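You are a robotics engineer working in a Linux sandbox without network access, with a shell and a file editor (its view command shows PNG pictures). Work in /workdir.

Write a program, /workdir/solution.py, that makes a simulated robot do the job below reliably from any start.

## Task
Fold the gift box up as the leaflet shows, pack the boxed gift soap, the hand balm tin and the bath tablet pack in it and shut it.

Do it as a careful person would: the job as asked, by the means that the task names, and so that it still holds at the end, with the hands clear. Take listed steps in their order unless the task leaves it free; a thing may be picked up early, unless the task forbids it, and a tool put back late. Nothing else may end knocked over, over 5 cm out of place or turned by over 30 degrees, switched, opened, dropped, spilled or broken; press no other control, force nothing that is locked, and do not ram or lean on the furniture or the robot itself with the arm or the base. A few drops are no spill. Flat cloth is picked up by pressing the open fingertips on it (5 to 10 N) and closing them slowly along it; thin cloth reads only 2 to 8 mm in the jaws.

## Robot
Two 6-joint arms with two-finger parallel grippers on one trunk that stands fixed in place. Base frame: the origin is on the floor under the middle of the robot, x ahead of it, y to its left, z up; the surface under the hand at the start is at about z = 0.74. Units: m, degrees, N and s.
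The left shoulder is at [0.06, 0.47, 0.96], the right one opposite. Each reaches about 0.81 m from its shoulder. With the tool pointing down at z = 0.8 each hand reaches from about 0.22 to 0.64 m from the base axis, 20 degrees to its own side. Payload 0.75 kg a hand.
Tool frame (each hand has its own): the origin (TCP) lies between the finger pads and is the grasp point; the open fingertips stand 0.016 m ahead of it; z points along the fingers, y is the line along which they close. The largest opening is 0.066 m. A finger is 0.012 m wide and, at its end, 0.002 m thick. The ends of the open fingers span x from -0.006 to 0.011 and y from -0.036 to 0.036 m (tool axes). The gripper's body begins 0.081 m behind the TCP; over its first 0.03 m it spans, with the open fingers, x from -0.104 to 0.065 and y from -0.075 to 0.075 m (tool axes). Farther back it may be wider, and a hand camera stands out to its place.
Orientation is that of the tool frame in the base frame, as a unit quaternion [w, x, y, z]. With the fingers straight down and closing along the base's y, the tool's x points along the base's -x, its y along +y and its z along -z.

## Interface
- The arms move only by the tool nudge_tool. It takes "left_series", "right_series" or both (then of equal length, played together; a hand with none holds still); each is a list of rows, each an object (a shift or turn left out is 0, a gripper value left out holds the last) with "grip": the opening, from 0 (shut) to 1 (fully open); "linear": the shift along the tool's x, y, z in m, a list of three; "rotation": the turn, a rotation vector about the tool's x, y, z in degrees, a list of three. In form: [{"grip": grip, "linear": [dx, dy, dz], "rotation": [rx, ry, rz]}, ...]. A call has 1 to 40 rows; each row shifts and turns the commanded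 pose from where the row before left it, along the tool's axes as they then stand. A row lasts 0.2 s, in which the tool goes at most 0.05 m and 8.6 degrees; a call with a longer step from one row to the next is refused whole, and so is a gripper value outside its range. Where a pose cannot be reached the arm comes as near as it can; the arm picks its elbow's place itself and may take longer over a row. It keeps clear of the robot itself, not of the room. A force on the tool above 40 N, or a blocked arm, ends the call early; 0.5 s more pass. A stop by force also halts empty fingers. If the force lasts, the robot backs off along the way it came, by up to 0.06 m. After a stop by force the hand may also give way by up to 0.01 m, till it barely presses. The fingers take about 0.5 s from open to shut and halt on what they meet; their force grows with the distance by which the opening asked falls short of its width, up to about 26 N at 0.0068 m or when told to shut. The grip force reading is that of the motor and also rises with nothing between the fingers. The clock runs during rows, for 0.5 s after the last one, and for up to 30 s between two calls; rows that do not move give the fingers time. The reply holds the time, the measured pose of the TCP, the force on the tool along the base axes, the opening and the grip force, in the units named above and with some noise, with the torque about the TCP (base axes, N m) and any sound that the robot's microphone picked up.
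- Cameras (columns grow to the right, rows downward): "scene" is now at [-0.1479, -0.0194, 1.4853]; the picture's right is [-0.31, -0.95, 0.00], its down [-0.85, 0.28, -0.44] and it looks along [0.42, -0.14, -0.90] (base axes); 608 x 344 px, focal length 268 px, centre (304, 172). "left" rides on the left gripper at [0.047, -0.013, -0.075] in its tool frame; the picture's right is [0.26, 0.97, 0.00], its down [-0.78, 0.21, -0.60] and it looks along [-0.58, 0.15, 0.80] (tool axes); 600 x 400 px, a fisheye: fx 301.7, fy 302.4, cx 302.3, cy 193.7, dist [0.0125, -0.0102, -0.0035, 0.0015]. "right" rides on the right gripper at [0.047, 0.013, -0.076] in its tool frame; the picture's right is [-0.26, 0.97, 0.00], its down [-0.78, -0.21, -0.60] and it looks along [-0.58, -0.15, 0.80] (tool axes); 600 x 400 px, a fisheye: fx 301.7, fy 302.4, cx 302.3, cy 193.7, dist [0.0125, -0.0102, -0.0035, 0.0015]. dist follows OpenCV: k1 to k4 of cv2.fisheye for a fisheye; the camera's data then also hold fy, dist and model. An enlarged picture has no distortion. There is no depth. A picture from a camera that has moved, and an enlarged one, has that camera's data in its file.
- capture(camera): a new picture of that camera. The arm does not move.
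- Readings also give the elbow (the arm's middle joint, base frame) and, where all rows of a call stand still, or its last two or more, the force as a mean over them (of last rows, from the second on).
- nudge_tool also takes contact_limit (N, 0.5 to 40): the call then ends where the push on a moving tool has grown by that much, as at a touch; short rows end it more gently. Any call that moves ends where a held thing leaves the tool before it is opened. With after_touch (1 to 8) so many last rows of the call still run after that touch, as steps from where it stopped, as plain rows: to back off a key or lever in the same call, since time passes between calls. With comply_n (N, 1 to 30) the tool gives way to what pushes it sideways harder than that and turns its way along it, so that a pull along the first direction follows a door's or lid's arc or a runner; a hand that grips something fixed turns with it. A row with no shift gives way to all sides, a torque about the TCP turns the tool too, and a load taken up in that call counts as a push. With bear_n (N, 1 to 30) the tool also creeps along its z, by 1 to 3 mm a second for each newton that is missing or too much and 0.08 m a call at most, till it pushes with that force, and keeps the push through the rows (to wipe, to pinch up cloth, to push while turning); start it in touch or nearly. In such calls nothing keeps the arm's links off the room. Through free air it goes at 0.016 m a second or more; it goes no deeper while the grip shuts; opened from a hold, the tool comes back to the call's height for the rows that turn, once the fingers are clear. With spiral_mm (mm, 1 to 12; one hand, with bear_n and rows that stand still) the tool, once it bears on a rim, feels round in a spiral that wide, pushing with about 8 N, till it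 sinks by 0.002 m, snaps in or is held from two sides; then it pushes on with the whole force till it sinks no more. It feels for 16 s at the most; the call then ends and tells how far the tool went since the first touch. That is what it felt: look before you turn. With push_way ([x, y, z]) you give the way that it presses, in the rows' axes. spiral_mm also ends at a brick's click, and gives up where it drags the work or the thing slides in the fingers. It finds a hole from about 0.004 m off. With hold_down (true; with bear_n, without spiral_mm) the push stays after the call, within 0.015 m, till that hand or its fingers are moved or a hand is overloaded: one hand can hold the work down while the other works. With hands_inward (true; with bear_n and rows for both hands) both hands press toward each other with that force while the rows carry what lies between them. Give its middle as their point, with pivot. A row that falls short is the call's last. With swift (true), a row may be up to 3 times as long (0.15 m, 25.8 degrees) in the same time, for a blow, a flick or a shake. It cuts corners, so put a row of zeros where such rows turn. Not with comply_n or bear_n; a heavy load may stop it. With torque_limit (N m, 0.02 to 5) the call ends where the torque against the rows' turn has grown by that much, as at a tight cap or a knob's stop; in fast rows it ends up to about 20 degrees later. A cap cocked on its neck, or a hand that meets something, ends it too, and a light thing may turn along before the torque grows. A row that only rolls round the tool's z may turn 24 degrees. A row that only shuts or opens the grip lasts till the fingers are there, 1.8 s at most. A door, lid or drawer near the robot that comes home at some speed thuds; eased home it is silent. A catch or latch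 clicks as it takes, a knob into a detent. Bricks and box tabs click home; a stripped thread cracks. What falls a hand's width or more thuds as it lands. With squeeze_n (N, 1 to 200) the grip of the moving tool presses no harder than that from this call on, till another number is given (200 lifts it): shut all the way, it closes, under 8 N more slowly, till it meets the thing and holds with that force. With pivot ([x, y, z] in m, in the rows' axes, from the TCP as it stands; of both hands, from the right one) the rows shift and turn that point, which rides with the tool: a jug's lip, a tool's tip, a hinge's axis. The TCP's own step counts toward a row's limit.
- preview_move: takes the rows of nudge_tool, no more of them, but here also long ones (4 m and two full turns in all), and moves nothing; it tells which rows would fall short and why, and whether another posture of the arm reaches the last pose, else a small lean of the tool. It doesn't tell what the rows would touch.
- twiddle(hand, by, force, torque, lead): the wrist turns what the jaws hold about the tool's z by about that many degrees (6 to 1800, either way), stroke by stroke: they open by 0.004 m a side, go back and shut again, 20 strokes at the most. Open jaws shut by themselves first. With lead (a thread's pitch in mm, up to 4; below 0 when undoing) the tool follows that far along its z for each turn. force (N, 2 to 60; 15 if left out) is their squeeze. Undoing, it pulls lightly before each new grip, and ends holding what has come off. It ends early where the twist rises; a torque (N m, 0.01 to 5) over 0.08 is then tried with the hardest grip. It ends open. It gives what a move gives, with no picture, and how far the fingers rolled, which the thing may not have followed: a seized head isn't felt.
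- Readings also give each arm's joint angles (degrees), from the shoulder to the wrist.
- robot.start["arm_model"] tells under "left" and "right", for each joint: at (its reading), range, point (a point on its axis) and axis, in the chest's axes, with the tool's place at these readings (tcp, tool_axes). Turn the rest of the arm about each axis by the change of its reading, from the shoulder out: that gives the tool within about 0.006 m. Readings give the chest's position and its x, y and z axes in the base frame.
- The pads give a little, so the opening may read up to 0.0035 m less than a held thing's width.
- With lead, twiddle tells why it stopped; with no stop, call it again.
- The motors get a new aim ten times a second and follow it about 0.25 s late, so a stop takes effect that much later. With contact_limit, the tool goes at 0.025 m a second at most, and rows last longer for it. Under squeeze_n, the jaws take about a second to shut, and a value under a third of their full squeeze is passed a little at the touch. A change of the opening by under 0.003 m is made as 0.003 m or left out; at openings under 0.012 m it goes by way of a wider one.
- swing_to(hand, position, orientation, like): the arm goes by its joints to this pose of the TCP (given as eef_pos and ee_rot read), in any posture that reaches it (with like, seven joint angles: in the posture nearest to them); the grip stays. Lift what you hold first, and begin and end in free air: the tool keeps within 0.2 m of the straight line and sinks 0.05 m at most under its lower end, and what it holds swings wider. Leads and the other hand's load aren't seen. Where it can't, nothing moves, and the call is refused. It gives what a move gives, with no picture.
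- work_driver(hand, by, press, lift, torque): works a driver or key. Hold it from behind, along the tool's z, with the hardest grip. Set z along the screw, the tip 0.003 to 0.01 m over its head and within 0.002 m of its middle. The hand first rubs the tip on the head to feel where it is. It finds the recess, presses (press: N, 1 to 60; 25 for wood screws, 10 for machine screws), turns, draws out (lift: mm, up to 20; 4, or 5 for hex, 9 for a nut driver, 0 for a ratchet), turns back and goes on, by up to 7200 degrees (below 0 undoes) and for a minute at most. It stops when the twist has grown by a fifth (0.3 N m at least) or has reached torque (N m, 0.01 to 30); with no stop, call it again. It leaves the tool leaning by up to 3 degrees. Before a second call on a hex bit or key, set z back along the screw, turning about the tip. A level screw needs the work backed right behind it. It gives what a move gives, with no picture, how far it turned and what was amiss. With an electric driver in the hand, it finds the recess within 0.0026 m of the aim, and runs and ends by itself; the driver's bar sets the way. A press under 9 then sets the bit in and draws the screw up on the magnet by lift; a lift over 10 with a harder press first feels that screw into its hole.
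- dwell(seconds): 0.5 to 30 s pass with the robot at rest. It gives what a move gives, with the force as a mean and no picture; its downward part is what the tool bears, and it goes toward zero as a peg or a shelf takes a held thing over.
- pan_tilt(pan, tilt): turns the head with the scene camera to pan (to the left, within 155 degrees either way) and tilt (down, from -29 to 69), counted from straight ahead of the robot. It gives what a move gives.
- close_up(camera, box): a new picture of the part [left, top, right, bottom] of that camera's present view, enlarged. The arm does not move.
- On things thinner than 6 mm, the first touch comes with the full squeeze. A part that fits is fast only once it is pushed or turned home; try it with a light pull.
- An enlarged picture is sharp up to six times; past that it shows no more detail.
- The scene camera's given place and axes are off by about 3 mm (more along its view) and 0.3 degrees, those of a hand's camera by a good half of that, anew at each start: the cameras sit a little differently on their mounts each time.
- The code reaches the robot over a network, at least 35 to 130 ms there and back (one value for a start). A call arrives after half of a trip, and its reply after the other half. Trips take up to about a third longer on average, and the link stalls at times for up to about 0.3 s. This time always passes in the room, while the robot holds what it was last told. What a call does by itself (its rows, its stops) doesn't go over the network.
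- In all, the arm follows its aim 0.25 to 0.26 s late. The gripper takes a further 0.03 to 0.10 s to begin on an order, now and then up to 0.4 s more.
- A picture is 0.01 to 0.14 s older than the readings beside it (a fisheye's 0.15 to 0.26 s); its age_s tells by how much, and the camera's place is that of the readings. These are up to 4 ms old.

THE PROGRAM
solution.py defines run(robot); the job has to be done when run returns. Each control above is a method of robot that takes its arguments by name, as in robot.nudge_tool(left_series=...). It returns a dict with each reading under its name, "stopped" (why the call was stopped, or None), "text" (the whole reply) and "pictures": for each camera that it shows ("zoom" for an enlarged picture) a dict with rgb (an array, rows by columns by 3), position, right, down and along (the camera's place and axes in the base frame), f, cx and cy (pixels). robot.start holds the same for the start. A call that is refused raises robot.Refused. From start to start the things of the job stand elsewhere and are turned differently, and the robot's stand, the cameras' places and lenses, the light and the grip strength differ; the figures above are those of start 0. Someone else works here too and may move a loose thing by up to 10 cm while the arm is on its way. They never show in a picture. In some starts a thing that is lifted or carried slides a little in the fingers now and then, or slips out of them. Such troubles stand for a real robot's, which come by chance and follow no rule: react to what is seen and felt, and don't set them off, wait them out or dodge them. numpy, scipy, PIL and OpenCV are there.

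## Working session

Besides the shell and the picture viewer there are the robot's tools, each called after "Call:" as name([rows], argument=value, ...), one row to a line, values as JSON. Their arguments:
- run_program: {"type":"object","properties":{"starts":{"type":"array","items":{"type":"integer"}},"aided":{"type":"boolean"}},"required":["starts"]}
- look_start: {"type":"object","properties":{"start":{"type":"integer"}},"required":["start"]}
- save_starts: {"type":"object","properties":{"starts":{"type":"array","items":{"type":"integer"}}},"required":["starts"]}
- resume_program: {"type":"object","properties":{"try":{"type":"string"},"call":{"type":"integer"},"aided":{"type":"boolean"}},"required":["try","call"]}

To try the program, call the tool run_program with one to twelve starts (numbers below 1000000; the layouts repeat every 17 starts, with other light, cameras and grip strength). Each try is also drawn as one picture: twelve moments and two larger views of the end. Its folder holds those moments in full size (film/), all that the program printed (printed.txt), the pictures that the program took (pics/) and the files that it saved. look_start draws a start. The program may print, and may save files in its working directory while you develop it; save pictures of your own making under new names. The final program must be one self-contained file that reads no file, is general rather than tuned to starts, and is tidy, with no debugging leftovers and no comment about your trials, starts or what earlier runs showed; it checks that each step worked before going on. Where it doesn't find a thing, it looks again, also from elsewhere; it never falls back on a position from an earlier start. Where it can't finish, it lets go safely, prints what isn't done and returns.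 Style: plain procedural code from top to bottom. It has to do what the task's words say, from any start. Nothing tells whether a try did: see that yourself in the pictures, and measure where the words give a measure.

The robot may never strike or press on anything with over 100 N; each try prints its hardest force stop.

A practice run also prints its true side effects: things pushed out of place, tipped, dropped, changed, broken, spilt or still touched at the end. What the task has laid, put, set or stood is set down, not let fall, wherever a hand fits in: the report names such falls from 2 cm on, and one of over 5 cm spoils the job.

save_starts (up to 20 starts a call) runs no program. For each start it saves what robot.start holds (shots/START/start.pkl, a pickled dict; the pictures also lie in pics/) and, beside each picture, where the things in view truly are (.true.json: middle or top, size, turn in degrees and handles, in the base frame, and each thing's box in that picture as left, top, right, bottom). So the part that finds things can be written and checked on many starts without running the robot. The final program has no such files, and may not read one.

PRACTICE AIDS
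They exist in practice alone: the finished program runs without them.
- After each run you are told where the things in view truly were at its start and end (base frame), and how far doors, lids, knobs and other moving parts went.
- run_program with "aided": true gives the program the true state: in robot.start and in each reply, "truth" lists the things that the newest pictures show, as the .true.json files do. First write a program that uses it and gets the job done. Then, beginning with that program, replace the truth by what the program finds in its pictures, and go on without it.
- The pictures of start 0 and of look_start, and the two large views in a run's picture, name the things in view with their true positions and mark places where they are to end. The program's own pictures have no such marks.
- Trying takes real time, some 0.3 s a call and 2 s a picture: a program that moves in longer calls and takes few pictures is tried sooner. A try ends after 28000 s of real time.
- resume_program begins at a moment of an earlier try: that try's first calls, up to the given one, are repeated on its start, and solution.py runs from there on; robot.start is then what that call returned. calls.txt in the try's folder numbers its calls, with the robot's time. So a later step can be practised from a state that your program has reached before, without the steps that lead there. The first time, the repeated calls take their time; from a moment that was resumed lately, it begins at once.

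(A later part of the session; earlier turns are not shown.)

Call:
run_program(starts=[0,3,7,12], aided=true)

```text
start 0: the program ran to its end; ended at 184 s after 147 calls; force stops 0; side effects: gift is still touched; gift front is still touched; picture: runs/056_start0/film.png
truly, at the start (base frame, m): gift box middle [0.376, 0.085, 0.741], turned 24.0 degrees; boxed gift soap middle [0.491, -0.199, 0.751], turned -79.0 degrees; gift box inside top [0.376, 0.086, 0.743], turned 24.0 degrees; hand balm tin middle [0.28, -0.199, 0.75], turned 32.0 degrees; bath tablet pack middle [0.378, -0.204, 0.75], turned 92.0 degrees; gift box left side middle [0.273, 0.038, 0.741], turned to -0.0 degrees (shut 90.0, open 0.0); gift box back wall middle [0.332, 0.183, 0.741], turned to -0.0 degrees (shut 90.0, open 0.0); gift box left back ear middle [0.229, 0.137, 0.741], turned to 0.0 degrees (shut 90.0, open 0.0); gift box front wall middle [0.421, -0.014, 0.741], turned to -0.0 degrees (shut 90.0, open 0.0); gift box left front ear middle [0.317, -0.06, 0.741], turned to -0.0 degrees (shut 90.0, open 0.0); gift box right side middle [0.48, 0.131, 0.741], turned to -0.0 degrees (shut 90.0, open 0.0); gift box wall top middle [0.433, -0.041, 0.741], turned to -0.0 degrees (shut 90.0, open 0.0); gift box right back ear middle [0.435, 0.229, 0.741], turned to 0.0 degrees (shut 90.0, open 0.0); gift box inner wall middle [0.445, -0.068, 0.741], turned to -0.0 degrees (shut 90.0, open 0.0); gift box right front ear middle [0.523, 0.033, 0.741], turned to -0.0 degrees (shut 90.0, open 0.0); gift box lid middle [0.29, 0.277, 0.741], turned to 0.0 degrees (shut 90.0, open 0.0)
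truly, at the end (base frame, m): gift box middle [0.385, 0.05, 0.742], turned 9.0 degrees; boxed gift soap middle [0.494, -0.307, 0.751], turned -79.0 degrees; gift box inside top [0.385, 0.052, 0.743], turned 9.0 degrees; hand balm tin middle [0.291, -0.23, 0.75], turned 34.0 degrees; bath tablet pack middle [0.393, -0.247, 0.75], turned 93.0 degrees; gift box front wall middle [0.402, -0.057, 0.741], turned to -0.0 degrees (shut 90.0, open 0.0); gift box right front ear middle [0.504, -0.034, 0.769], turned to -37.4 degrees (shut 90.0, open 0.0); gift box wall top middle [0.407, -0.086, 0.741], turned to 0.0 degrees (shut 90.0, open 0.0); gift box inner wall middle [0.412, -0.115, 0.742], turned to 0.0 degrees (shut 90.0, open 0.0); gift box right side middle [0.47, 0.063, 0.768], turned to 91.6 degrees (shut 90.0, open 0.0); gift box left front ear middle [0.291, -0.074, 0.742], turned to 0.1 degrees (shut 90.0, open 0.0); gift box left side middle [0.274, 0.032, 0.742], turned to 0.1 degrees (shut 90.0, open 0.0); gift box right back ear middle [0.47, 0.167, 0.768], turned to -34.6 degrees (shut 90.0, open 0.0); gift box back wall middle [0.368, 0.157, 0.742], turned to -0.0 degrees (shut 90.0, open 0.0); leaflet middle [0.674, 0.023, 0.873], turned -92.0 degrees; gift box left back ear middle [0.257, 0.138, 0.742], turned to 0.0 degrees (shut 90.0, open 0.0)
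truly, parts that move: gift box left side turns from 90 (shut) to 0 (open) degrees: -0 at the start, -0 to 0.1 on the way, 0.1 at the end; gift box back wall turns from 90 (shut) to 0 (open) degrees: -0 at the start, -0 to -0 on the way, -0 at the end; gift box left back ear turns from 90 (shut) to 0 (open) degrees: 0 at the start, 0 to 0 on the way, 0 at the end; gift box front wall turns from 90 (shut) to 0 (open) degrees: -0 at the start, -0 to 0.1 on the way, -0 at the end; gift box left front ear turns from 90 (shut) to 0 (open) degrees: -0 at the start, -0 to 0.1 on the way, 0.1 at the end; gift box right side turns from 90 (shut) to 0 (open) degrees: -0 at the start, -0 to 157.4 on the way, 91.6 at the end; gift box wall top turns from 90 (shut) to 0 (open) degrees: -0 at the start, -0 to -0 on the way, 0 at the end; gift box right back ear turns from 90 (shut) to 0 (open) degrees: 0 at the start, -63.1 to 0 on the way, -34.6 at the end

start 3: the program ran to its end; ended at 274 s after 195 calls; force stops 0; side effects: gift is still touched; gift back is still touched; picture: runs/056_start3/film.png
truly, at the start (base frame, m): gift box middle [0.389, 0.151, 0.741], turned -1.0 degrees; boxed gift soap middle [0.328, -0.149, 0.751], turned -31.0 degrees; gift box inside top [0.389, 0.153, 0.743], turned -1.0 degrees; hand balm tin middle [0.611, -0.178, 0.75], turned 78.0 degrees; bath tablet pack middle [0.514, -0.096, 0.75], turned 101.0 degrees; gift box left side middle [0.276, 0.153, 0.741], turned to -0.0 degrees (shut 90.0, open 0.0); gift box inner wall middle [0.386, -0.017, 0.741], turned to -0.0 degrees (shut 90.0, open 0.0); gift box left back ear middle [0.279, 0.261, 0.741], turned to 0.0 degrees (shut 90.0, open 0.0); gift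 box left front ear middle [0.274, 0.046, 0.741], turned to -0.0 degrees (shut 90.0, open 0.0); gift box back wall middle [0.392, 0.259, 0.741], turned to -0.0 degrees (shut 90.0, open 0.0); gift box front wall middle [0.387, 0.043, 0.741], turned to -0.0 degrees (shut 90.0, open 0.0); gift box wall top middle [0.386, 0.013, 0.741], turned to -0.0 degrees (shut 90.0, open 0.0); gift box right side middle [0.503, 0.148, 0.741], turned to -0.0 degrees (shut 90.0, open 0.0); gift box right back ear middle [0.505, 0.256, 0.741], turned to 0.0 degrees (shut 90.0, open 0.0); gift box right front ear middle [0.5, 0.041, 0.741], turned to -0.0 degrees (shut 90.0, open 0.0); gift box left lid wing middle [0.292, 0.368, 0.741], turned to 0.0 degrees (shut 90.0, open 0.0)
truly, at the end (base frame, m): gift box middle [0.385, 0.045, 0.741], turned -21.0 degrees; boxed gift soap middle [0.334, -0.25, 0.751], turned -32.0 degrees; gift box inside top [0.386, 0.046, 0.743], turned -21.0 degrees; hand balm tin middle [0.611, -0.178, 0.75], turned 78.0 degrees; bath tablet pack middle [0.477, -0.249, 0.75], turned 100.0 degrees; gift box back wall middle [0.424, 0.146, 0.741], turned to 0.0 degrees (shut 90.0, open 0.0); gift box left back ear middle [0.335, 0.178, 0.768], turned to -11.7 degrees (shut 90.0, open 0.0); gift box right back ear middle [0.516, 0.107, 0.768], turned to -27.8 degrees (shut 90.0, open 0.0); gift box left side middle [0.303, 0.076, 0.768], turned to 85.9 degrees (shut 90.0, open 0.0); gift box right side middle [0.466, 0.014, 0.768], turned to 90.4 degrees (shut 90.0, open 0.0); gift box lid middle [0.46, 0.242, 0.741], turned to 0.0 degrees (shut 90.0, open 0.0); gift box left lid wing middle [0.366, 0.282, 0.742], turned to 0.0 degrees (shut 90.0, open 0.0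); gift box right lid wing middle [0.557, 0.209, 0.742], turned to 0.0 degrees (shut 90.0, open 0.0); gift box front wall middle [0.347, -0.056, 0.742], turned to 0.0 degrees (shut 90.0, open 0.0); gift box left front ear middle [0.259, -0.022, 0.768], turned to -11.7 degrees (shut 90.0, open 0.0); gift box right front ear middle [0.442, -0.088, 0.768], turned to -28.2 degrees (shut 90.0, open 0.0)
truly, parts that move: gift box left side turns from 90 (shut) to 0 (open) degrees: -0 at the start, -0 to 145.6 on the way, 85.9 at the end; gift box inner wall turns from 90 (shut) to 0 (open) degrees: -0 at the start, -0 to -0 on the way, -0 at the end; gift box left back ear turns from 90 (shut) to 0 (open) degrees: 0 at the start, -26 to 0 on the way, -11.7 at the end; gift box left front ear turns from 90 (shut) to 0 (open) degrees: -0 at the start, -26 to 1.3 on the way, -11.7 at the end; gift box back wall turns from 90 (shut) to 0 (open) degrees: -0 at the start, -1.7 to 0.1 on the way, 0 at the end; gift box front wall turns from 90 (shut) to 0 (open) degrees: -0 at the start, -0 to 1.6 on the way, 0 at the end; gift box wall top turns from 90 (shut) to 0 (open) degrees: -0 at the start, -0 to 0.1 on the way, 0 at the end; gift box right side turns from 90 (shut) to 0 (open) degrees: -0 at the start, -0 to 154.1 on the way, 90.4 at the end

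start 7: the program ran to its end; ended at 479 s after 300 calls; force stops 0; side effects: gift is still touched; gift right dust is still touched; picture: runs/056_start7/film.png
truly, at the start (base frame, m): gift box middle [0.336, 0.16, 0.741], turned -8.0 degrees; boxed gift soap middle [0.311, -0.268, 0.751], turned -115.0 degrees; gift box inside top [0.336, 0.162, 0.743], turned -8.0 degrees; hand balm tin middle [0.322, -0.125, 0.75], turned 97.0 degrees; bath tablet pack middle [0.397, -0.135, 0.75], turned 84.0 degrees; gift box right side middle [0.448, 0.145, 0.741], turned to -0.0 degrees (shut 90.0, open 0.0); gift box front wall middle [0.321, 0.053, 0.741], turned to -0.0 degrees (shut 90.0, open 0.0); gift box right front ear middle [0.433, 0.038, 0.741], turned to -0.0 degrees (shut 90.0, open 0.0); gift box back wall middle [0.351, 0.267, 0.741], turned to -0.0 degrees (shut 90.0, open 0.0); gift box right back ear middle [0.462, 0.251, 0.741], turned to 0.0 degrees (shut 90.0, open 0.0); leaflet middle [0.601, 0.233, 0.873], turned -89.0 degrees; gift box wall top middle [0.317, 0.023, 0.741], turned to -0.0 degrees (shut 90.0, open 0.0); gift box left side middle [0.224, 0.176, 0.741], turned to -0.0 degrees (shut 90.0, open 0.0); gift box inner wall middle [0.312, -0.006, 0.741], turned to -0.0 degrees (shut 90.0, open 0.0); gift box left front ear middle [0.209, 0.069, 0.741], turned to -0.0 degrees (shut 90.0, open 0.0); gift box left back ear middle [0.239, 0.282, 0.741], turned to 0.0 degrees (shut 90.0, open 0.0)
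truly, at the end (base frame, m): gift box middle [0.379, -0.026, 0.741], turned 11.0 degrees; boxed gift soap middle [0.311, -0.268, 0.751], turned -115.0 degrees; gift box inside top [0.379, -0.024, 0.743], turned 11.0 degrees; hand balm tin middle [0.39, -0.367, 0.75], turned 97.0 degrees; bath tablet pack middle [0.428, -0.244, 0.75], turned 84.0 degrees; gift box right lid wing middle [0.442, 0.183, 0.815], turned to 0.1 degrees (shut 90.0, open 0.0); gift box inner wall middle [0.394, -0.099, 0.768], turned to 87.7 degrees (shut 90.0, open 0.0); gift box front wall middle [0.395, -0.106, 0.768], turned to 89.5 degrees (shut 90.0, open 0.0); gift box wall top middle [0.394, -0.103, 0.794], turned to 91.6 degrees (shut 90.0, open 0.0); gift box left front ear middle [0.338, -0.114, 0.768], turned to 89.6 degrees (shut 90.0, open 0.0); gift box right front ear middle [0.451, -0.092, 0.768], turned to 89.6 degrees (shut 90.0, open 0.0); gift box left side middle [0.294, -0.043, 0.768], turned to 89.4 degrees (shut 90.0, open 0.0); gift box right side middle [0.464, -0.009, 0.768], turned to 89.7 degrees (shut 90.0, open 0.0); gift box left back ear middle [0.307, 0.042, 0.768], turned to 84.8 degrees (shut 90.0, open 0.0); gift box right back ear middle [0.42, 0.064, 0.768], turned to 85.4 degrees (shut 90.0, open 0.0); gift box back wall middle [0.359, 0.076, 0.757], turned to 34.3 degrees (shut 90.0, open 0.0)
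truly, parts that move: gift box right side turns from 90 (shut) to 0 (open) degrees: -0 at the start, -0 to 158 on the way, 89.7 at the end; gift box front wall turns from 90 (shut) to 0 (open) degrees: -0 at the start, -0 to 90.5 on the way, 89.5 at the end; gift box right front ear turns from 90 (shut) to 0 (open) degrees: -0 at the start, -68.7 to 145.2 on the way, 89.6 at the end; gift box back wall turns from 90 (shut) to 0 (open) degrees: -0 at the start, -0.9 to 89.2 on the way, 34.3 at the end; gift box right back ear turns from 90 (shut) to 0 (open) degrees: 0 at the start, -64.6 to 145.3 on the way, 85.4 at the end; gift box wall top turns from 90 (shut) to 0 (open) degrees: -0 at the start, -0 to 97 on the way, 91.6 at the end; gift box left side turns from 90 (shut) to 0 (open) degrees: -0 at the start, -0 to 153 on the way, 89.4 at the end; gift box inner wall turns from 90 (shut) to 0 (open) degrees: -0 at the start, -0 to 109.5 on the way, 87.7 at the end

start 12: the program ran to its end; ended at 165 s after 139 calls; force stops 0; side effects: gift front is still touched; picture: runs/056_start12/film.png
truly, at the start (base frame, m): gift box middle [0.415, 0.059, 0.741], turned 35.0 degrees; boxed gift soap middle [0.433, -0.231, 0.751], turned 111.0 degrees; gift box inside top [0.414, 0.061, 0.743], turned 35.0 degrees; hand balm tin middle [0.339, -0.325, 0.75], turned -60.0 degrees; bath tablet pack middle [0.343, -0.187, 0.75], turned 67.0 degrees; gift box back wall middle [0.354, 0.148, 0.741], turned to -0.0 degrees (shut 90.0, open 0.0); gift box left back ear middle [0.261, 0.083, 0.741], turned to 0.0 degrees (shut 90.0, open 0.0); gift box left side middle [0.322, -0.005, 0.741], turned to -0.0 degrees (shut 90.0, open 0.0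); gift box lid middle [0.295, 0.233, 0.741], turned to 0.0 degrees (shut 90.0, open 0.0); gift box right back ear middle [0.447, 0.212, 0.741], turned to 0.0 degrees (shut 90.0, open 0.0); gift box left lid wing middle [0.209, 0.177, 0.741], turned to 0.0 degrees (shut 90.0, open 0.0); gift box right side middle [0.508, 0.124, 0.741], turned to -0.0 degrees (shut 90.0, open 0.0); gift box front wall middle [0.477, -0.03, 0.741], turned to -0.0 degrees (shut 90.0, open 0.0); gift box left front ear middle [0.384, -0.094, 0.741], turned to -0.0 degrees (shut 90.0, open 0.0); gift box right lid wing middle [0.377, 0.294, 0.741], turned to 0.0 degrees (shut 90.0, open 0.0); gift box wall top middle [0.494, -0.054, 0.741], turned to -0.0 degrees (shut 90.0, open 0.0)
truly, at the end (base frame, m): gift box middle [0.372, 0.036, 0.742], turned 17.0 degrees; boxed gift soap middle [0.389, -0.269, 0.751], turned 111.0 degrees; gift box inside top [0.371, 0.038, 0.743], turned 17.0 degrees; hand balm tin middle [0.339, -0.325, 0.75], turned -60.0 degrees; bath tablet pack middle [0.454, -0.367, 0.75], turned 67.0 degrees; gift box front wall middle [0.404, -0.067, 0.741], turned to -0.0 degrees (shut 90.0, open 0.0); gift box wall top middle [0.413, -0.096, 0.741], turned to 0.0 degrees (shut 90.0, open 0.0); gift box right front ear middle [0.5, -0.031, 0.769], turned to -35.0 degrees (shut 90.0, open 0.0); gift box inner wall middle [0.421, -0.124, 0.742], turned to 0.0 degrees (shut 90.0, open 0.0); gift box right side middle [0.453, 0.061, 0.768], turned to 92.1 degrees (shut 90.0, open 0.0); gift box left front ear middle [0.296, -0.1, 0.742], turned to 0.0 degrees (shut 90.0, open 0.0); gift box left side middle [0.264, 0.002, 0.742], turned to 0.0 degrees (shut 90.0,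 open 0.0); gift box back wall middle [0.339, 0.139, 0.742], turned to -0.0 degrees (shut 90.0, open 0.0); gift box right back ear middle [0.438, 0.164, 0.769], turned to -33.4 degrees (shut 90.0, open 0.0); gift box left back ear middle [0.232, 0.105, 0.742], turned to 0.0 degrees (shut 90.0, open 0.0); gift box lid flap middle [0.28, 0.332, 0.742], turned to 0.0 degrees (shut 90.0, open 0.0)
truly, parts that move: gift box back wall turns from 90 (shut) to 0 (open) degrees: -0 at the start, -0 to -0 on the way, -0 at the end; gift box left back ear turns from 90 (shut) to 0 (open) degrees: 0 at the start, 0 to 0 on the way, 0 at the end; gift box left side turns from 90 (shut) to 0 (open) degrees: -0 at the start, -0 to -0 on the way, 0 at the end; gift box lid turns from 90 (shut) to 0 (open) degrees: 0 at the start, 0 to 0 on the way, 0 at the end; gift box right back ear turns from 90 (shut) to 0 (open) degrees: 0 at the start, -61.8 to 0 on the way, -33.4 at the end; gift box left lid wing turns from 90 (shut) to 0 (open) degrees: 0 at the start, 0 to 0 on the way, 0 at the end; gift box right side turns from 90 (shut) to 0 (open) degrees: -0 at the start, -0 to 156.6 on the way, 92.1 at the end; gift box front wall turns from 90 (shut) to 0 (open) degrees: -0 at the start, -0 to -0 on the way, -0 at the end
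```

```bash
cd /workdir && for s in 0 12 3 7; do echo "######## $s"; grep -v "^GIFTS" runs/056_start$s/out.txt | cut -c1-200; done
```

```text
######## 0
[185, 129, 82, 108, 112, 136, 127, 147, 129]
==== clearing the table 35.9
clearing the table t=35.9 box=376,85,1 y24 t0
shift tablets right (0, 0, 0) [ 390. -250.    0.] 18 t=38.0 
SIGHT tablets 0.67 (-4,1,0) dyaw -1 moved (0,0,0)
gripped t=48.4 r(-116,-269,5) e(0,0,-1) f(2,0,2) o35 
down t=52.0 r(-123,-314,5) e(0,0,0) f(1,0,2) o35 
OBS t=57.3  | moved (0,0,0)
shift soap right (0, 0, 0) [ 490. -310.    0.] 18 t=57.3 
SIGHT soap 0.89 (-4,0,1) dyaw -1 moved (0,0,0)
gripped t=70.2 r(-12,-309,4) e(-2,1,-2) f(-1,-1,2) o48 
down t=76.0 r(-54,-408,7) e(1,1,2) f(0,-1,1) o48 
OBS t=81.1  | moved (0,0,0)
shift tin right (0, 0, 0) [ 290. -230.    0.] 18 t=81.1 
SIGHT tin 0.93 (-3,2,0) dyaw 0 moved (0,0,0)
gripped t=91.0 r(-200,-224,5) e(-3,0,-1) f(-1,1,3) o46 
down t=94.3 r(-202,-253,5) e(-1,-1,0) f(1,0,2) o46 
OBS t=99.1  | moved (0,0,0)
==== folding the sides 99.1
folding the sides t=99.1 
OBS t=106.1  | moved (0,0,0)
plan right: 8 -> 20 at [340.  90.   8.] t=106.1 
OBS t=113.1 box=335,89,1 y19 t0 | moved (0,0,11)
plan right: 8 -> 20 at [330. 100.   4.] t=113.1 
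OBS t=116.8 box=323,103,1 y18 t0 | moved (-4,-1,13)
plan right: 8 -> 20 at [330. 100.   4.] t=116.8 
nipped -0.1 t=124.7 l(108,54,5) e(1,0,1) f(18,-4,-2) o66 
rolled t=127.3 l(104,49,10) e(-2,3,0) f(15,-2,-5) o66 box=321,103,1 y19 t0 R=7
bent t=152.3 l(16,47,27) e(2,1,-2) f(3,0,4) o66 box=320,103,1 y20 t0 rb=-62 R=155 rf=-62
OBS t=157.2 R=94 rf=-37 rb=-35 | moved (-3,0,2)
OBS t=168.2 box=320,104,1 y20 t0 | moved (0,1,0)
plan left: -42 -> 19 at [410.  60.  -8.] t=168.2 
OBS t=175.8 box=378,59,2 y15 t0 R=92 | moved (-35,4,23)
plan left: -4 -> 19 at [410.  60.  -8.] t=175.8 
OBS t=184.0 box=385,50,2 y9 t0 | moved (-26,-13,17)
plan left: 2 -> 19 at [410.  60.  -8.] t=184.0 
TROUBLE the right hand cannot reach [0.447, -0.019, 0.743] [  49.6   46.3   84.2   -2.    19.6 -177. ]
######## 12
[201, 123, 98, 118, 121, 136, 124, 148, 116]
==== clearing the table 33.4
clearing the table t=33.4 box=415,59,1 y35 t0
shift soap right (0, 0, 0) [ 430. -250.    0.] 18 t=35.2 
SIGHT soap 0.74 (1,0,1) dyaw 0 moved (-44,-38,0)
OBS t=42.8  | moved (0,0,0)
shift tablets right (0, 0, 0) [ 450. -370.    0.] 45 t=42.8 
SIGHT tablets 0.69 (-1,-1,0) dyaw 1 moved (0,0,0)
gripped t=54.5 r(-199,-161,4) e(-4,-2,-2) f(-5,0,2) o35 
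down t=59.4 r(-208,-373,6) e(-1,1,1) f(1,0,2) o35 
OBS t=63.9  | moved (0,0,0)
==== folding the sides 63.9
folding the sides t=63.9 
OBS t=70.8  | moved (0,0,0)
plan right: 6 -> 20 at [340.  90.   8.] t=70.8 
OBS t=77.8 box=338,86,1 y27 t0 | moved (-1,-1,18)
plan right: 7 -> 20 at [330. 100.   4.] t=77.8 
OBS t=84.4 box=327,100,1 y26 t0 | moved (-8,0,22)
plan right: 8 -> 20 at [330. 100.   4.] t=84.4 
nipped -2.3 t=91.7 l(107,53,3) e(-1,-1,1) f(15,-4,-1) o66 
rolled t=94.3 l(103,48,9) e(-3,1,0) f(15,-4,-5) o66 box=326,101,1 y26 t0 R=7
bent t=117.2 l(16,46,27) e(2,0,-2) f(3,-1,3) o66 box=324,101,1 y27 t0 rb=-59 R=154 rf=-59
OBS t=122.0 R=93 rf=-35 rb=-33 | moved (-3,1,1)
OBS t=132.8 box=325,102,1 y27 t0 | moved (1,1,0)
plan left: -42 -> 19 at [410.  60.  -8.] t=132.8 
OBS t=140.3 box=380,48,1 y22 t0 | moved (-37,-4,30)
plan left: -8 -> 19 at [410.  60.  -8.] t=140.3 
OBS t=148.2 box=382,40,1 y19 t0 | moved (-35,-20,27)
plan left: -8 -> 19 at [410.  60.  -8.] t=148.2 
  !! right hand out of reach, approached as far as the arm can: row 5 (row 5: joint 6 at its end (1 is at the shoulder); short by 0.002 m and 6.0 degrees)
OBS t=154.5 box=376,36,2 y18 t0 | moved (2,2,-1)
plan left: -8 -> 19 at [410.  60.  -8.] t=154.5 
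  !! right hand out of reach, approached as far as the arm can: row 5 (row 5: joint 6 at its end (1 is at the shoulder); short by 0.003 m and 4.0 degrees)
OBS t=159.3 box=381,29,2 y18 t0 | moved (-3,-3,2)
plan left: -8 -> 19 at [410.  60.  -8.] t=159.3 
  !! right hand out of reach, approached as far as the arm can: row 5 (row 5: joint 6 at its end (1 is at the shoulder); short by 0.003 m and 4.0 degrees)
  !! right hand out of reach, approached as far as the arm can: row 8 (row 8: joint 6 at its end (1 is at the shoulder); short by 0.004 m and 2.0 degrees)
OBS t=164.9 box=372,36,2 y17 t0 | moved (1,-1,0)
plan left: -8 -> 19 at [410.  60.  -8.] t=164.9 
TROUBLE the right hand cannot reach [0.458, -0.017, 0.743] [ 59.   70.4  34.1 -30.8  77.6 -82.5]
######## 3
[241, 131, 113, 140, 100, 163, 121, 157, 151]
==== clearing the table 33.8
clearing the table t=33.8 box=389,151,1 y-1 t0
shift soap right (0, 0, 0) [ 330. -250.    0.] 18 t=35.6 
SIGHT soap 0.85 (2,0,1) dyaw 2 moved (0,0,0)
gripped t=47.0 r(-53,-305,5) e(1,-2,-1) f(-1,-1,2) o48 
down t=50.7 r(-44,-405,6) e(0,1,1) f(2,1,4) o48 
OBS t=55.2  | moved (0,0,0)
shift tablets right (180, -10, 180) [ 470. -250.    0.] 18 t=55.2 
SIGHT tablets 0.76 (3,2,0) dyaw 0 moved (0,0,0)
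gripped t=66.3 r(127,-250,3) e(-2,-1,-2) f(-3,-2,2) o35 
down t=71.8 r(98,-402,9) e(5,3,4) f(-3,-1,2) o35 
OBS t=76.8  | moved (0,0,0)
==== folding the sides 76.8
folding the sides t=76.8 
OBS t=84.0 box=390,151,1 y-1 t0 | moved (1,0,0)
plan right: 8 -> 20 at [330. 100.   4.] t=84.0 
OBS t=88.1 box=349,104,1 y-2 t0 | moved (13,10,-6)
plan right: 18 -> 20 at [330. 100.   4.] t=88.1 
nipped -1.6 t=96.0 l(105,55,4) e(-3,0,1) f(11,1,1) o66 box=347,104,1 y-1 t0
rolled t=98.6 l(102,49,9) e(-4,3,0) f(16,-1,-1) o66 box=346,104,1 y-1 t0 R=7
bent t=118.4 l(14,46,27) e(0,0,-3) f(4,1,8) o66 box=343,106,1 y1 t0 rb=-55 R=153 rf=-55
OBS t=123.5 R=91 rf=-28 rb=-28 | moved (-6,2,3)
OBS t=133.9 box=343,107,1 y1 t0 | moved (0,1,0)
plan left: -18 -> 19 at [410.  70. -12.] t=133.9 
OBS t=138.4 box=390,70,1 y3 t0 R=90 | moved (-30,9,16)
plan left: -3 -> 19 at [410.  60.  -8.] t=138.4 
OBS t=142.0 box=403,59,2 y-1 t0 | moved (-12,1,7)
plan left: 7 -> 19 at [410.  60.  -8.] t=142.0 
OBS t=148.3 box=409,53,2 y-3 t0 | moved (-10,-4,6)
plan left: 12 -> 19 at [410.  60.  -8.] t=148.3 
nipped -1.8 t=155.6 l(-107,39,4) e(3,2,1) f(-12,9,5) o66 box=410,54,2 y-4 t0
rolled t=158.2 l(-94,52,5) e(11,6,1) f(-10,12,5) o66 box=418,60,2 y-9 t0 lf=1
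bent t=176.0 l(-13,45,23) e(1,-2,-1) f(-2,3,0) o66 
OBS t=180.9  | moved (9,7,-6)
plan left: 19 -> 19 at [410.  60.  -8.] t=180.9 
nipped -1.7 t=188.3 l(-107,38,4) e(2,1,1) f(-15,6,7) o66 box=419,60,2 y-9 t0
rolled t=190.8 l(-100,51,5) e(5,5,1) f(-16,12,6) o66 box=422,61,4 y-11 t2 L=4 F=2 B=-2
bent t=214.2 l(-10,41,26) e(3,-5,1) f(3,-3,0) o66 box=445,57,2 y-20 t0 F=0 L=2 B=-0
OBS t=218.9  | moved (27,-3,-11)
plan left: 19 -> 20 at [430.  60. -16.] t=218.9 
nipped -1.5 t=226.3 l(-103,44,4) e(7,7,2) f(-13,4,7) o66 box=449,57,2 y-22 t0
rolled t=228.9 l(-95,59,5) e(10,12,1) f(-17,11,5) o66 box=452,58,2 y-24 t0 L=8
bent t=244.1 l(-13,47,25) e(0,0,1) f(-10,3,11) o66 box=454,58,1 y-25 t0 L=146 lb=-26 lf=-26
OBS t=249.1 box=454,59,2 y-25 t0 lf=-12 L=86 lb=-12 | moved (9,2,-5)
==== folding the ears 249.1
folding the ears t=249.1 
OBS t=260.5 box=452,63,1 y-26 t0 P=1 | moved (-2,4,-1)
plan front ear: -100 -> 19 at [410.  30.   0.] t=260.5 
OBS t=267.5 box=386,49,1 y-23 t0 | moved (-22,21,-22)
plan front ear: -5 -> 19 at [410.  30.   0.] t=267.5 
OBS t=274.2 box=385,45,1 y-21 t0 | moved (-30,15,-21)
plan front ear: -3 -> 19 at [410.  30.   0.] t=274.2 
TROUBLE the left hand cannot reach [0.416, 0.105, 0.743] [ 43.9  35.4 107.7  31.2   8.3 141.7]
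######## 7
[190, 97, 75, 121, 80, 124, 118, 121, 124]
==== clearing the table 33.7
clearing the table t=33.7 box=336,160,1 y-8 t0
shift tablets right (0, 0, 0) [ 430. -250.    0.] 18 t=35.6 
SIGHT tablets 0.73 (0,-1,0) dyaw 0 moved (0,0,0)
gripped t=47.5 r(103,-283,2) e(1,-4,-4) f(-2,-4,2) o35 
down t=52.6 r(149,-386,8) e(-1,2,3) f(2,0,2) o35 
OBS t=57.0  | moved (0,0,0)
shift tin right (0, 0, 0) [ 390. -370.    0.] 45 t=57.0 
SIGHT tin 0.93 (0,-1,0) dyaw 0 moved (0,0,0)
gripped t=70.0 r(30,-286,6) e(-1,-2,0) f(0,-1,3) o47 
down t=76.8 r(131,-514,6) e(0,2,1) f(1,0,8) o47 
OBS t=81.9  | moved (0,0,0)
==== folding the sides 81.9
folding the sides t=81.9 
OBS t=89.2  | moved (0,0,0)
plan right: -35 -> 9 at [310.  90.   0.] t=89.2 
OBS t=93.6 box=315,96,1 y-5 t0 | moved (6,9,-5)
plan right: -7 -> 9 at [310.  90.   0.] t=93.6 
OBS t=97.0 box=311,90,1 y-4 t0 | moved (5,-2,-5)
plan right: -1 -> 9 at [310.  90.   0.] t=97.0 
OBS t=100.4 box=310,89,1 y-4 t0 | moved (2,-2,-4)
plan right: -1 -> 9 at [310.  90.   0.] t=100.4 
nipped -1.2 t=108.5 l(108,57,4) e(0,2,1) f(14,0,-1) o66 box=310,90,1 y-3 t0
rolled t=111.0 l(104,51,9) e(-2,5,0) f(16,0,-2) o66 box=309,91,1 y-3 t0 R=7
bent t=134.5 l(15,47,27) e(1,0,-2) f(3,0,4) o66 box=308,92,1 y-2 t0 rb=-64 R=156 rf=-66
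OBS t=139.4 R=94 rf=-38 rb=-36 | moved (-2,3,2)
OBS t=149.8 box=309,93,1 y-2 t0 | moved (1,1,0)
plan left: -24 -> 12 at [400.  60.   8.] t=149.8 
OBS t=154.4 box=388,69,1 y6 t0 R=86 | moved (-9,7,-2)
plan left: 6 -> 12 at [400.  60.   8.] t=154.4 
nipped 0.1 t=162.1 l(-109,36,5) e(0,-1,1) f(-13,9,6) o66 
rolled t=164.6 l(-100,48,7) e(5,1,1) f(-11,13,5) o66 box=392,69,1 y4 t0 L=6 rb=-35
bent t=179.6 l(-12,44,24) e(2,-2,0) f(-5,5,10) o66 box=393,69,1 y4 t0 L=153 lb=-52 lf=-53 rb=-34
OBS t=184.9 L=91 lf=-27 lb=-27 | moved (5,0,-2)
==== folding the ears 184.9
folding the ears t=184.9 
OBS t=195.5  | moved (0,0,0)
plan front ear: 5 -> 16 at [380.  60.   4.] t=195.5 
OBS t=201.7 box=377,61,1 y4 t0 | moved (5,1,0)
plan front ear: 16 -> 16 at [380.  60.   4.] t=201.7 
ear bent t=213.7 r(-68,-32,34) e(0,1,1) f(-8,-11,1) o13 box=377,61,2 y4 t0 lf=150 L=81
OBS t=225.7 box=377,61,1 y4 t0 lf=87 | moved (0,0,0)
plan front ear: -100 -> 22 at [310.  20. -12.] t=225.7 
OBS t=229.8 box=337,24,2 y-1 t0 | moved (22,4,10)
plan front ear: -4 -> 22 at [310.  20. -12.] t=229.8 
OBS t=233.3 box=326,21,2 y-3 t0 | moved (16,0,8)
plan front ear: 8 -> 22 at [310.  20. -12.] t=233.3 
OBS t=236.7 box=322,21,1 y-4 t0 | moved (16,-1,8)
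plan front ear: 11 -> 22 at [310.  20. -12.] t=236.7 
ear bent t=247.5 r(73,-40,34) e(0,0,1) f(-6,-11,2) o13 box=324,21,1 y-3 t0 rf=145 R=81 rb=-33
OBS t=259.6 rf=84 | moved (2,0,1)
OBS t=269.9 box=324,22,2 y-3 t0 | moved (0,1,0)
plan back ear: 7 -> 21 at [340.  50.   8.] t=269.9 
OBS t=273.7 box=345,50,2 y3 t0 | moved (7,-2,-5)
plan back ear: 5 -> 21 at [340.  50.   8.] t=273.7 
OBS t=277.0 box=346,52,2 y4 t0 | moved (10,-1,-5)
plan back ear: 5 -> 21 at [340.  50.   8.] t=277.0 
OBS t=280.1 box=344,49,2 y5 t0 | moved (9,1,-4)
plan back ear: 9 -> 21 at [340.  50.   8.] t=280.1 
ear bent t=290.7 l(73,39,33) e(1,-1,0) f(-6,9,2) o14 box=344,49,2 y5 t1 rb=145 R=76 B=-1
OBS t=302.6 box=344,49,2 y5 t0 R=79 rb=85 | moved (0,0,0)
square t=308.2 l(67,26,40) e(0,0,-4) f(12,-11,-3) o41 R=92
OBS t=312.2 box=343,49,2 y5 t0 | moved (-1,0,0)
plan back ear: -8 -> 14 at [390.  30.   4.] t=312.2 
OBS t=317.2 box=381,33,2 y8 t0 B=-0 | moved (-12,4,5)
plan back ear: 6 -> 14 at [390.  30.   4.] t=317.2 
OBS t=320.6 box=381,30,2 y8 t0 | moved (-8,2,4)
plan back ear: 6 -> 14 at [390.  30.   4.] t=320.6 
ear bent t=332.5 l(-68,31,34) e(0,-1,1) f(-3,8,2) o15 lb=144 L=74
OBS t=344.3 L=77 lb=84 | moved (0,0,0)
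square t=349.8 l(-67,25,47) e(0,-1,3) f(-7,10,3) o40 box=381,30,1 y8 t0 L=92
OBS t=353.6 box=381,30,2 y8 t0 | moved (0,0,0)
==== folding the front wall 353.6
folding the front wall t=353.6 
OBS t=364.5 box=381,29,1 y8 t0 | moved (0,-1,0)
plan front: 20 -> 22 at [380.  30.   4.] t=364.5 
nipped 1.0 t=371.7 r(-44,-166,5) e(1,-3,1) f(-6,-11,8) o66 
rolled t=374.4 r(-52,-163,12) e(2,-1,0) f(-9,-11,3) o66 T=1 F=3
wall up t=378.2 r(-53,-39,103) e(2,1,2) f(-7,-10,2) o66 R=89 I=7 T=9 lf=90 L=90 rf=90 F=90
OBS t=383.6 rf=85 F=43 lf=87 T=1 I=1 | moved (0,0,0)
pushed t=389.6 r(-39,-107,77) e(2,1,0) f(-7,-6,2) o50 I=3 T=4 lf=90 F=89 rf=90
rolled t=394.8 r(-37,-74,27) e(4,2,6) f(3,8,5) o20 T=97 I=62 R=90
squeezed t=399.3 r(-35,-79,12) e(5,4,7) f(9,9,0) o8 I=110 T=71
drawn t=403.7 r(-35,-80,12) e(5,3,7) f(2,2,14) o8 I=108 T=72
OBS t=409.2 I=103 T=76 | moved (0,0,0)
  !! heard: click, click
pressed t=418.6 r(-31,-76,56) e(-1,-1,0) f(-3,-1,22) o20 T=92 I=88 F=90
OBS t=422.8 F=90 | moved (0,0,0)
==== raising the back wall 422.8
raising the back wall t=422.8 
OBS t=434.9 box=382,29,1 y8 t0 | moved (1,0,0)
plan lid: 9 -> 11 at [340. -20.   0.] t=434.9 
nipped -1.2 t=442.2 l(1,301,4) e(3,-2,1) f(-2,6,5) o66 box=382,28,1 y8 t0
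rolled t=444.7 l(-8,298,6) e(4,-1,1) f(-5,8,3) o66 D=1
pinched t=449.9 l(-5,278,104) e(1,1,0) f(1,2,3) o2 box=381,28,1 y8 t0 P=-2 D=13
back up t=454.3 l(-5,61,224) e(0,1,2) f(-7,12,-6) o2 P=-1 B=88 lb=90 D=9
OBS t=465.6 lb=85 rb=86 B=37 | moved (-1,-1,0)
==== bending the wings 465.6
bending the wings t=465.6 
plan lid: -7 -> 22 at [380. -10.  16.] t=466.7 
OBS t=470.3 box=380,-11,1 y10 t0 B=34 D=-1 | moved (3,3,-6)
plan lid: 9 -> 22 at [380. -30.  12.] t=470.3 
OBS t=473.5 box=379,-26,1 y11 t0 | moved (1,2,-1)
plan lid: 15 -> 22 at [380. -30.  12.] t=473.5 
TROUBLE the left hand cannot reach [0.404, 0.186, 0.854] [ 39.1  10.3 125.    5.6  10.1 -72.7]
```

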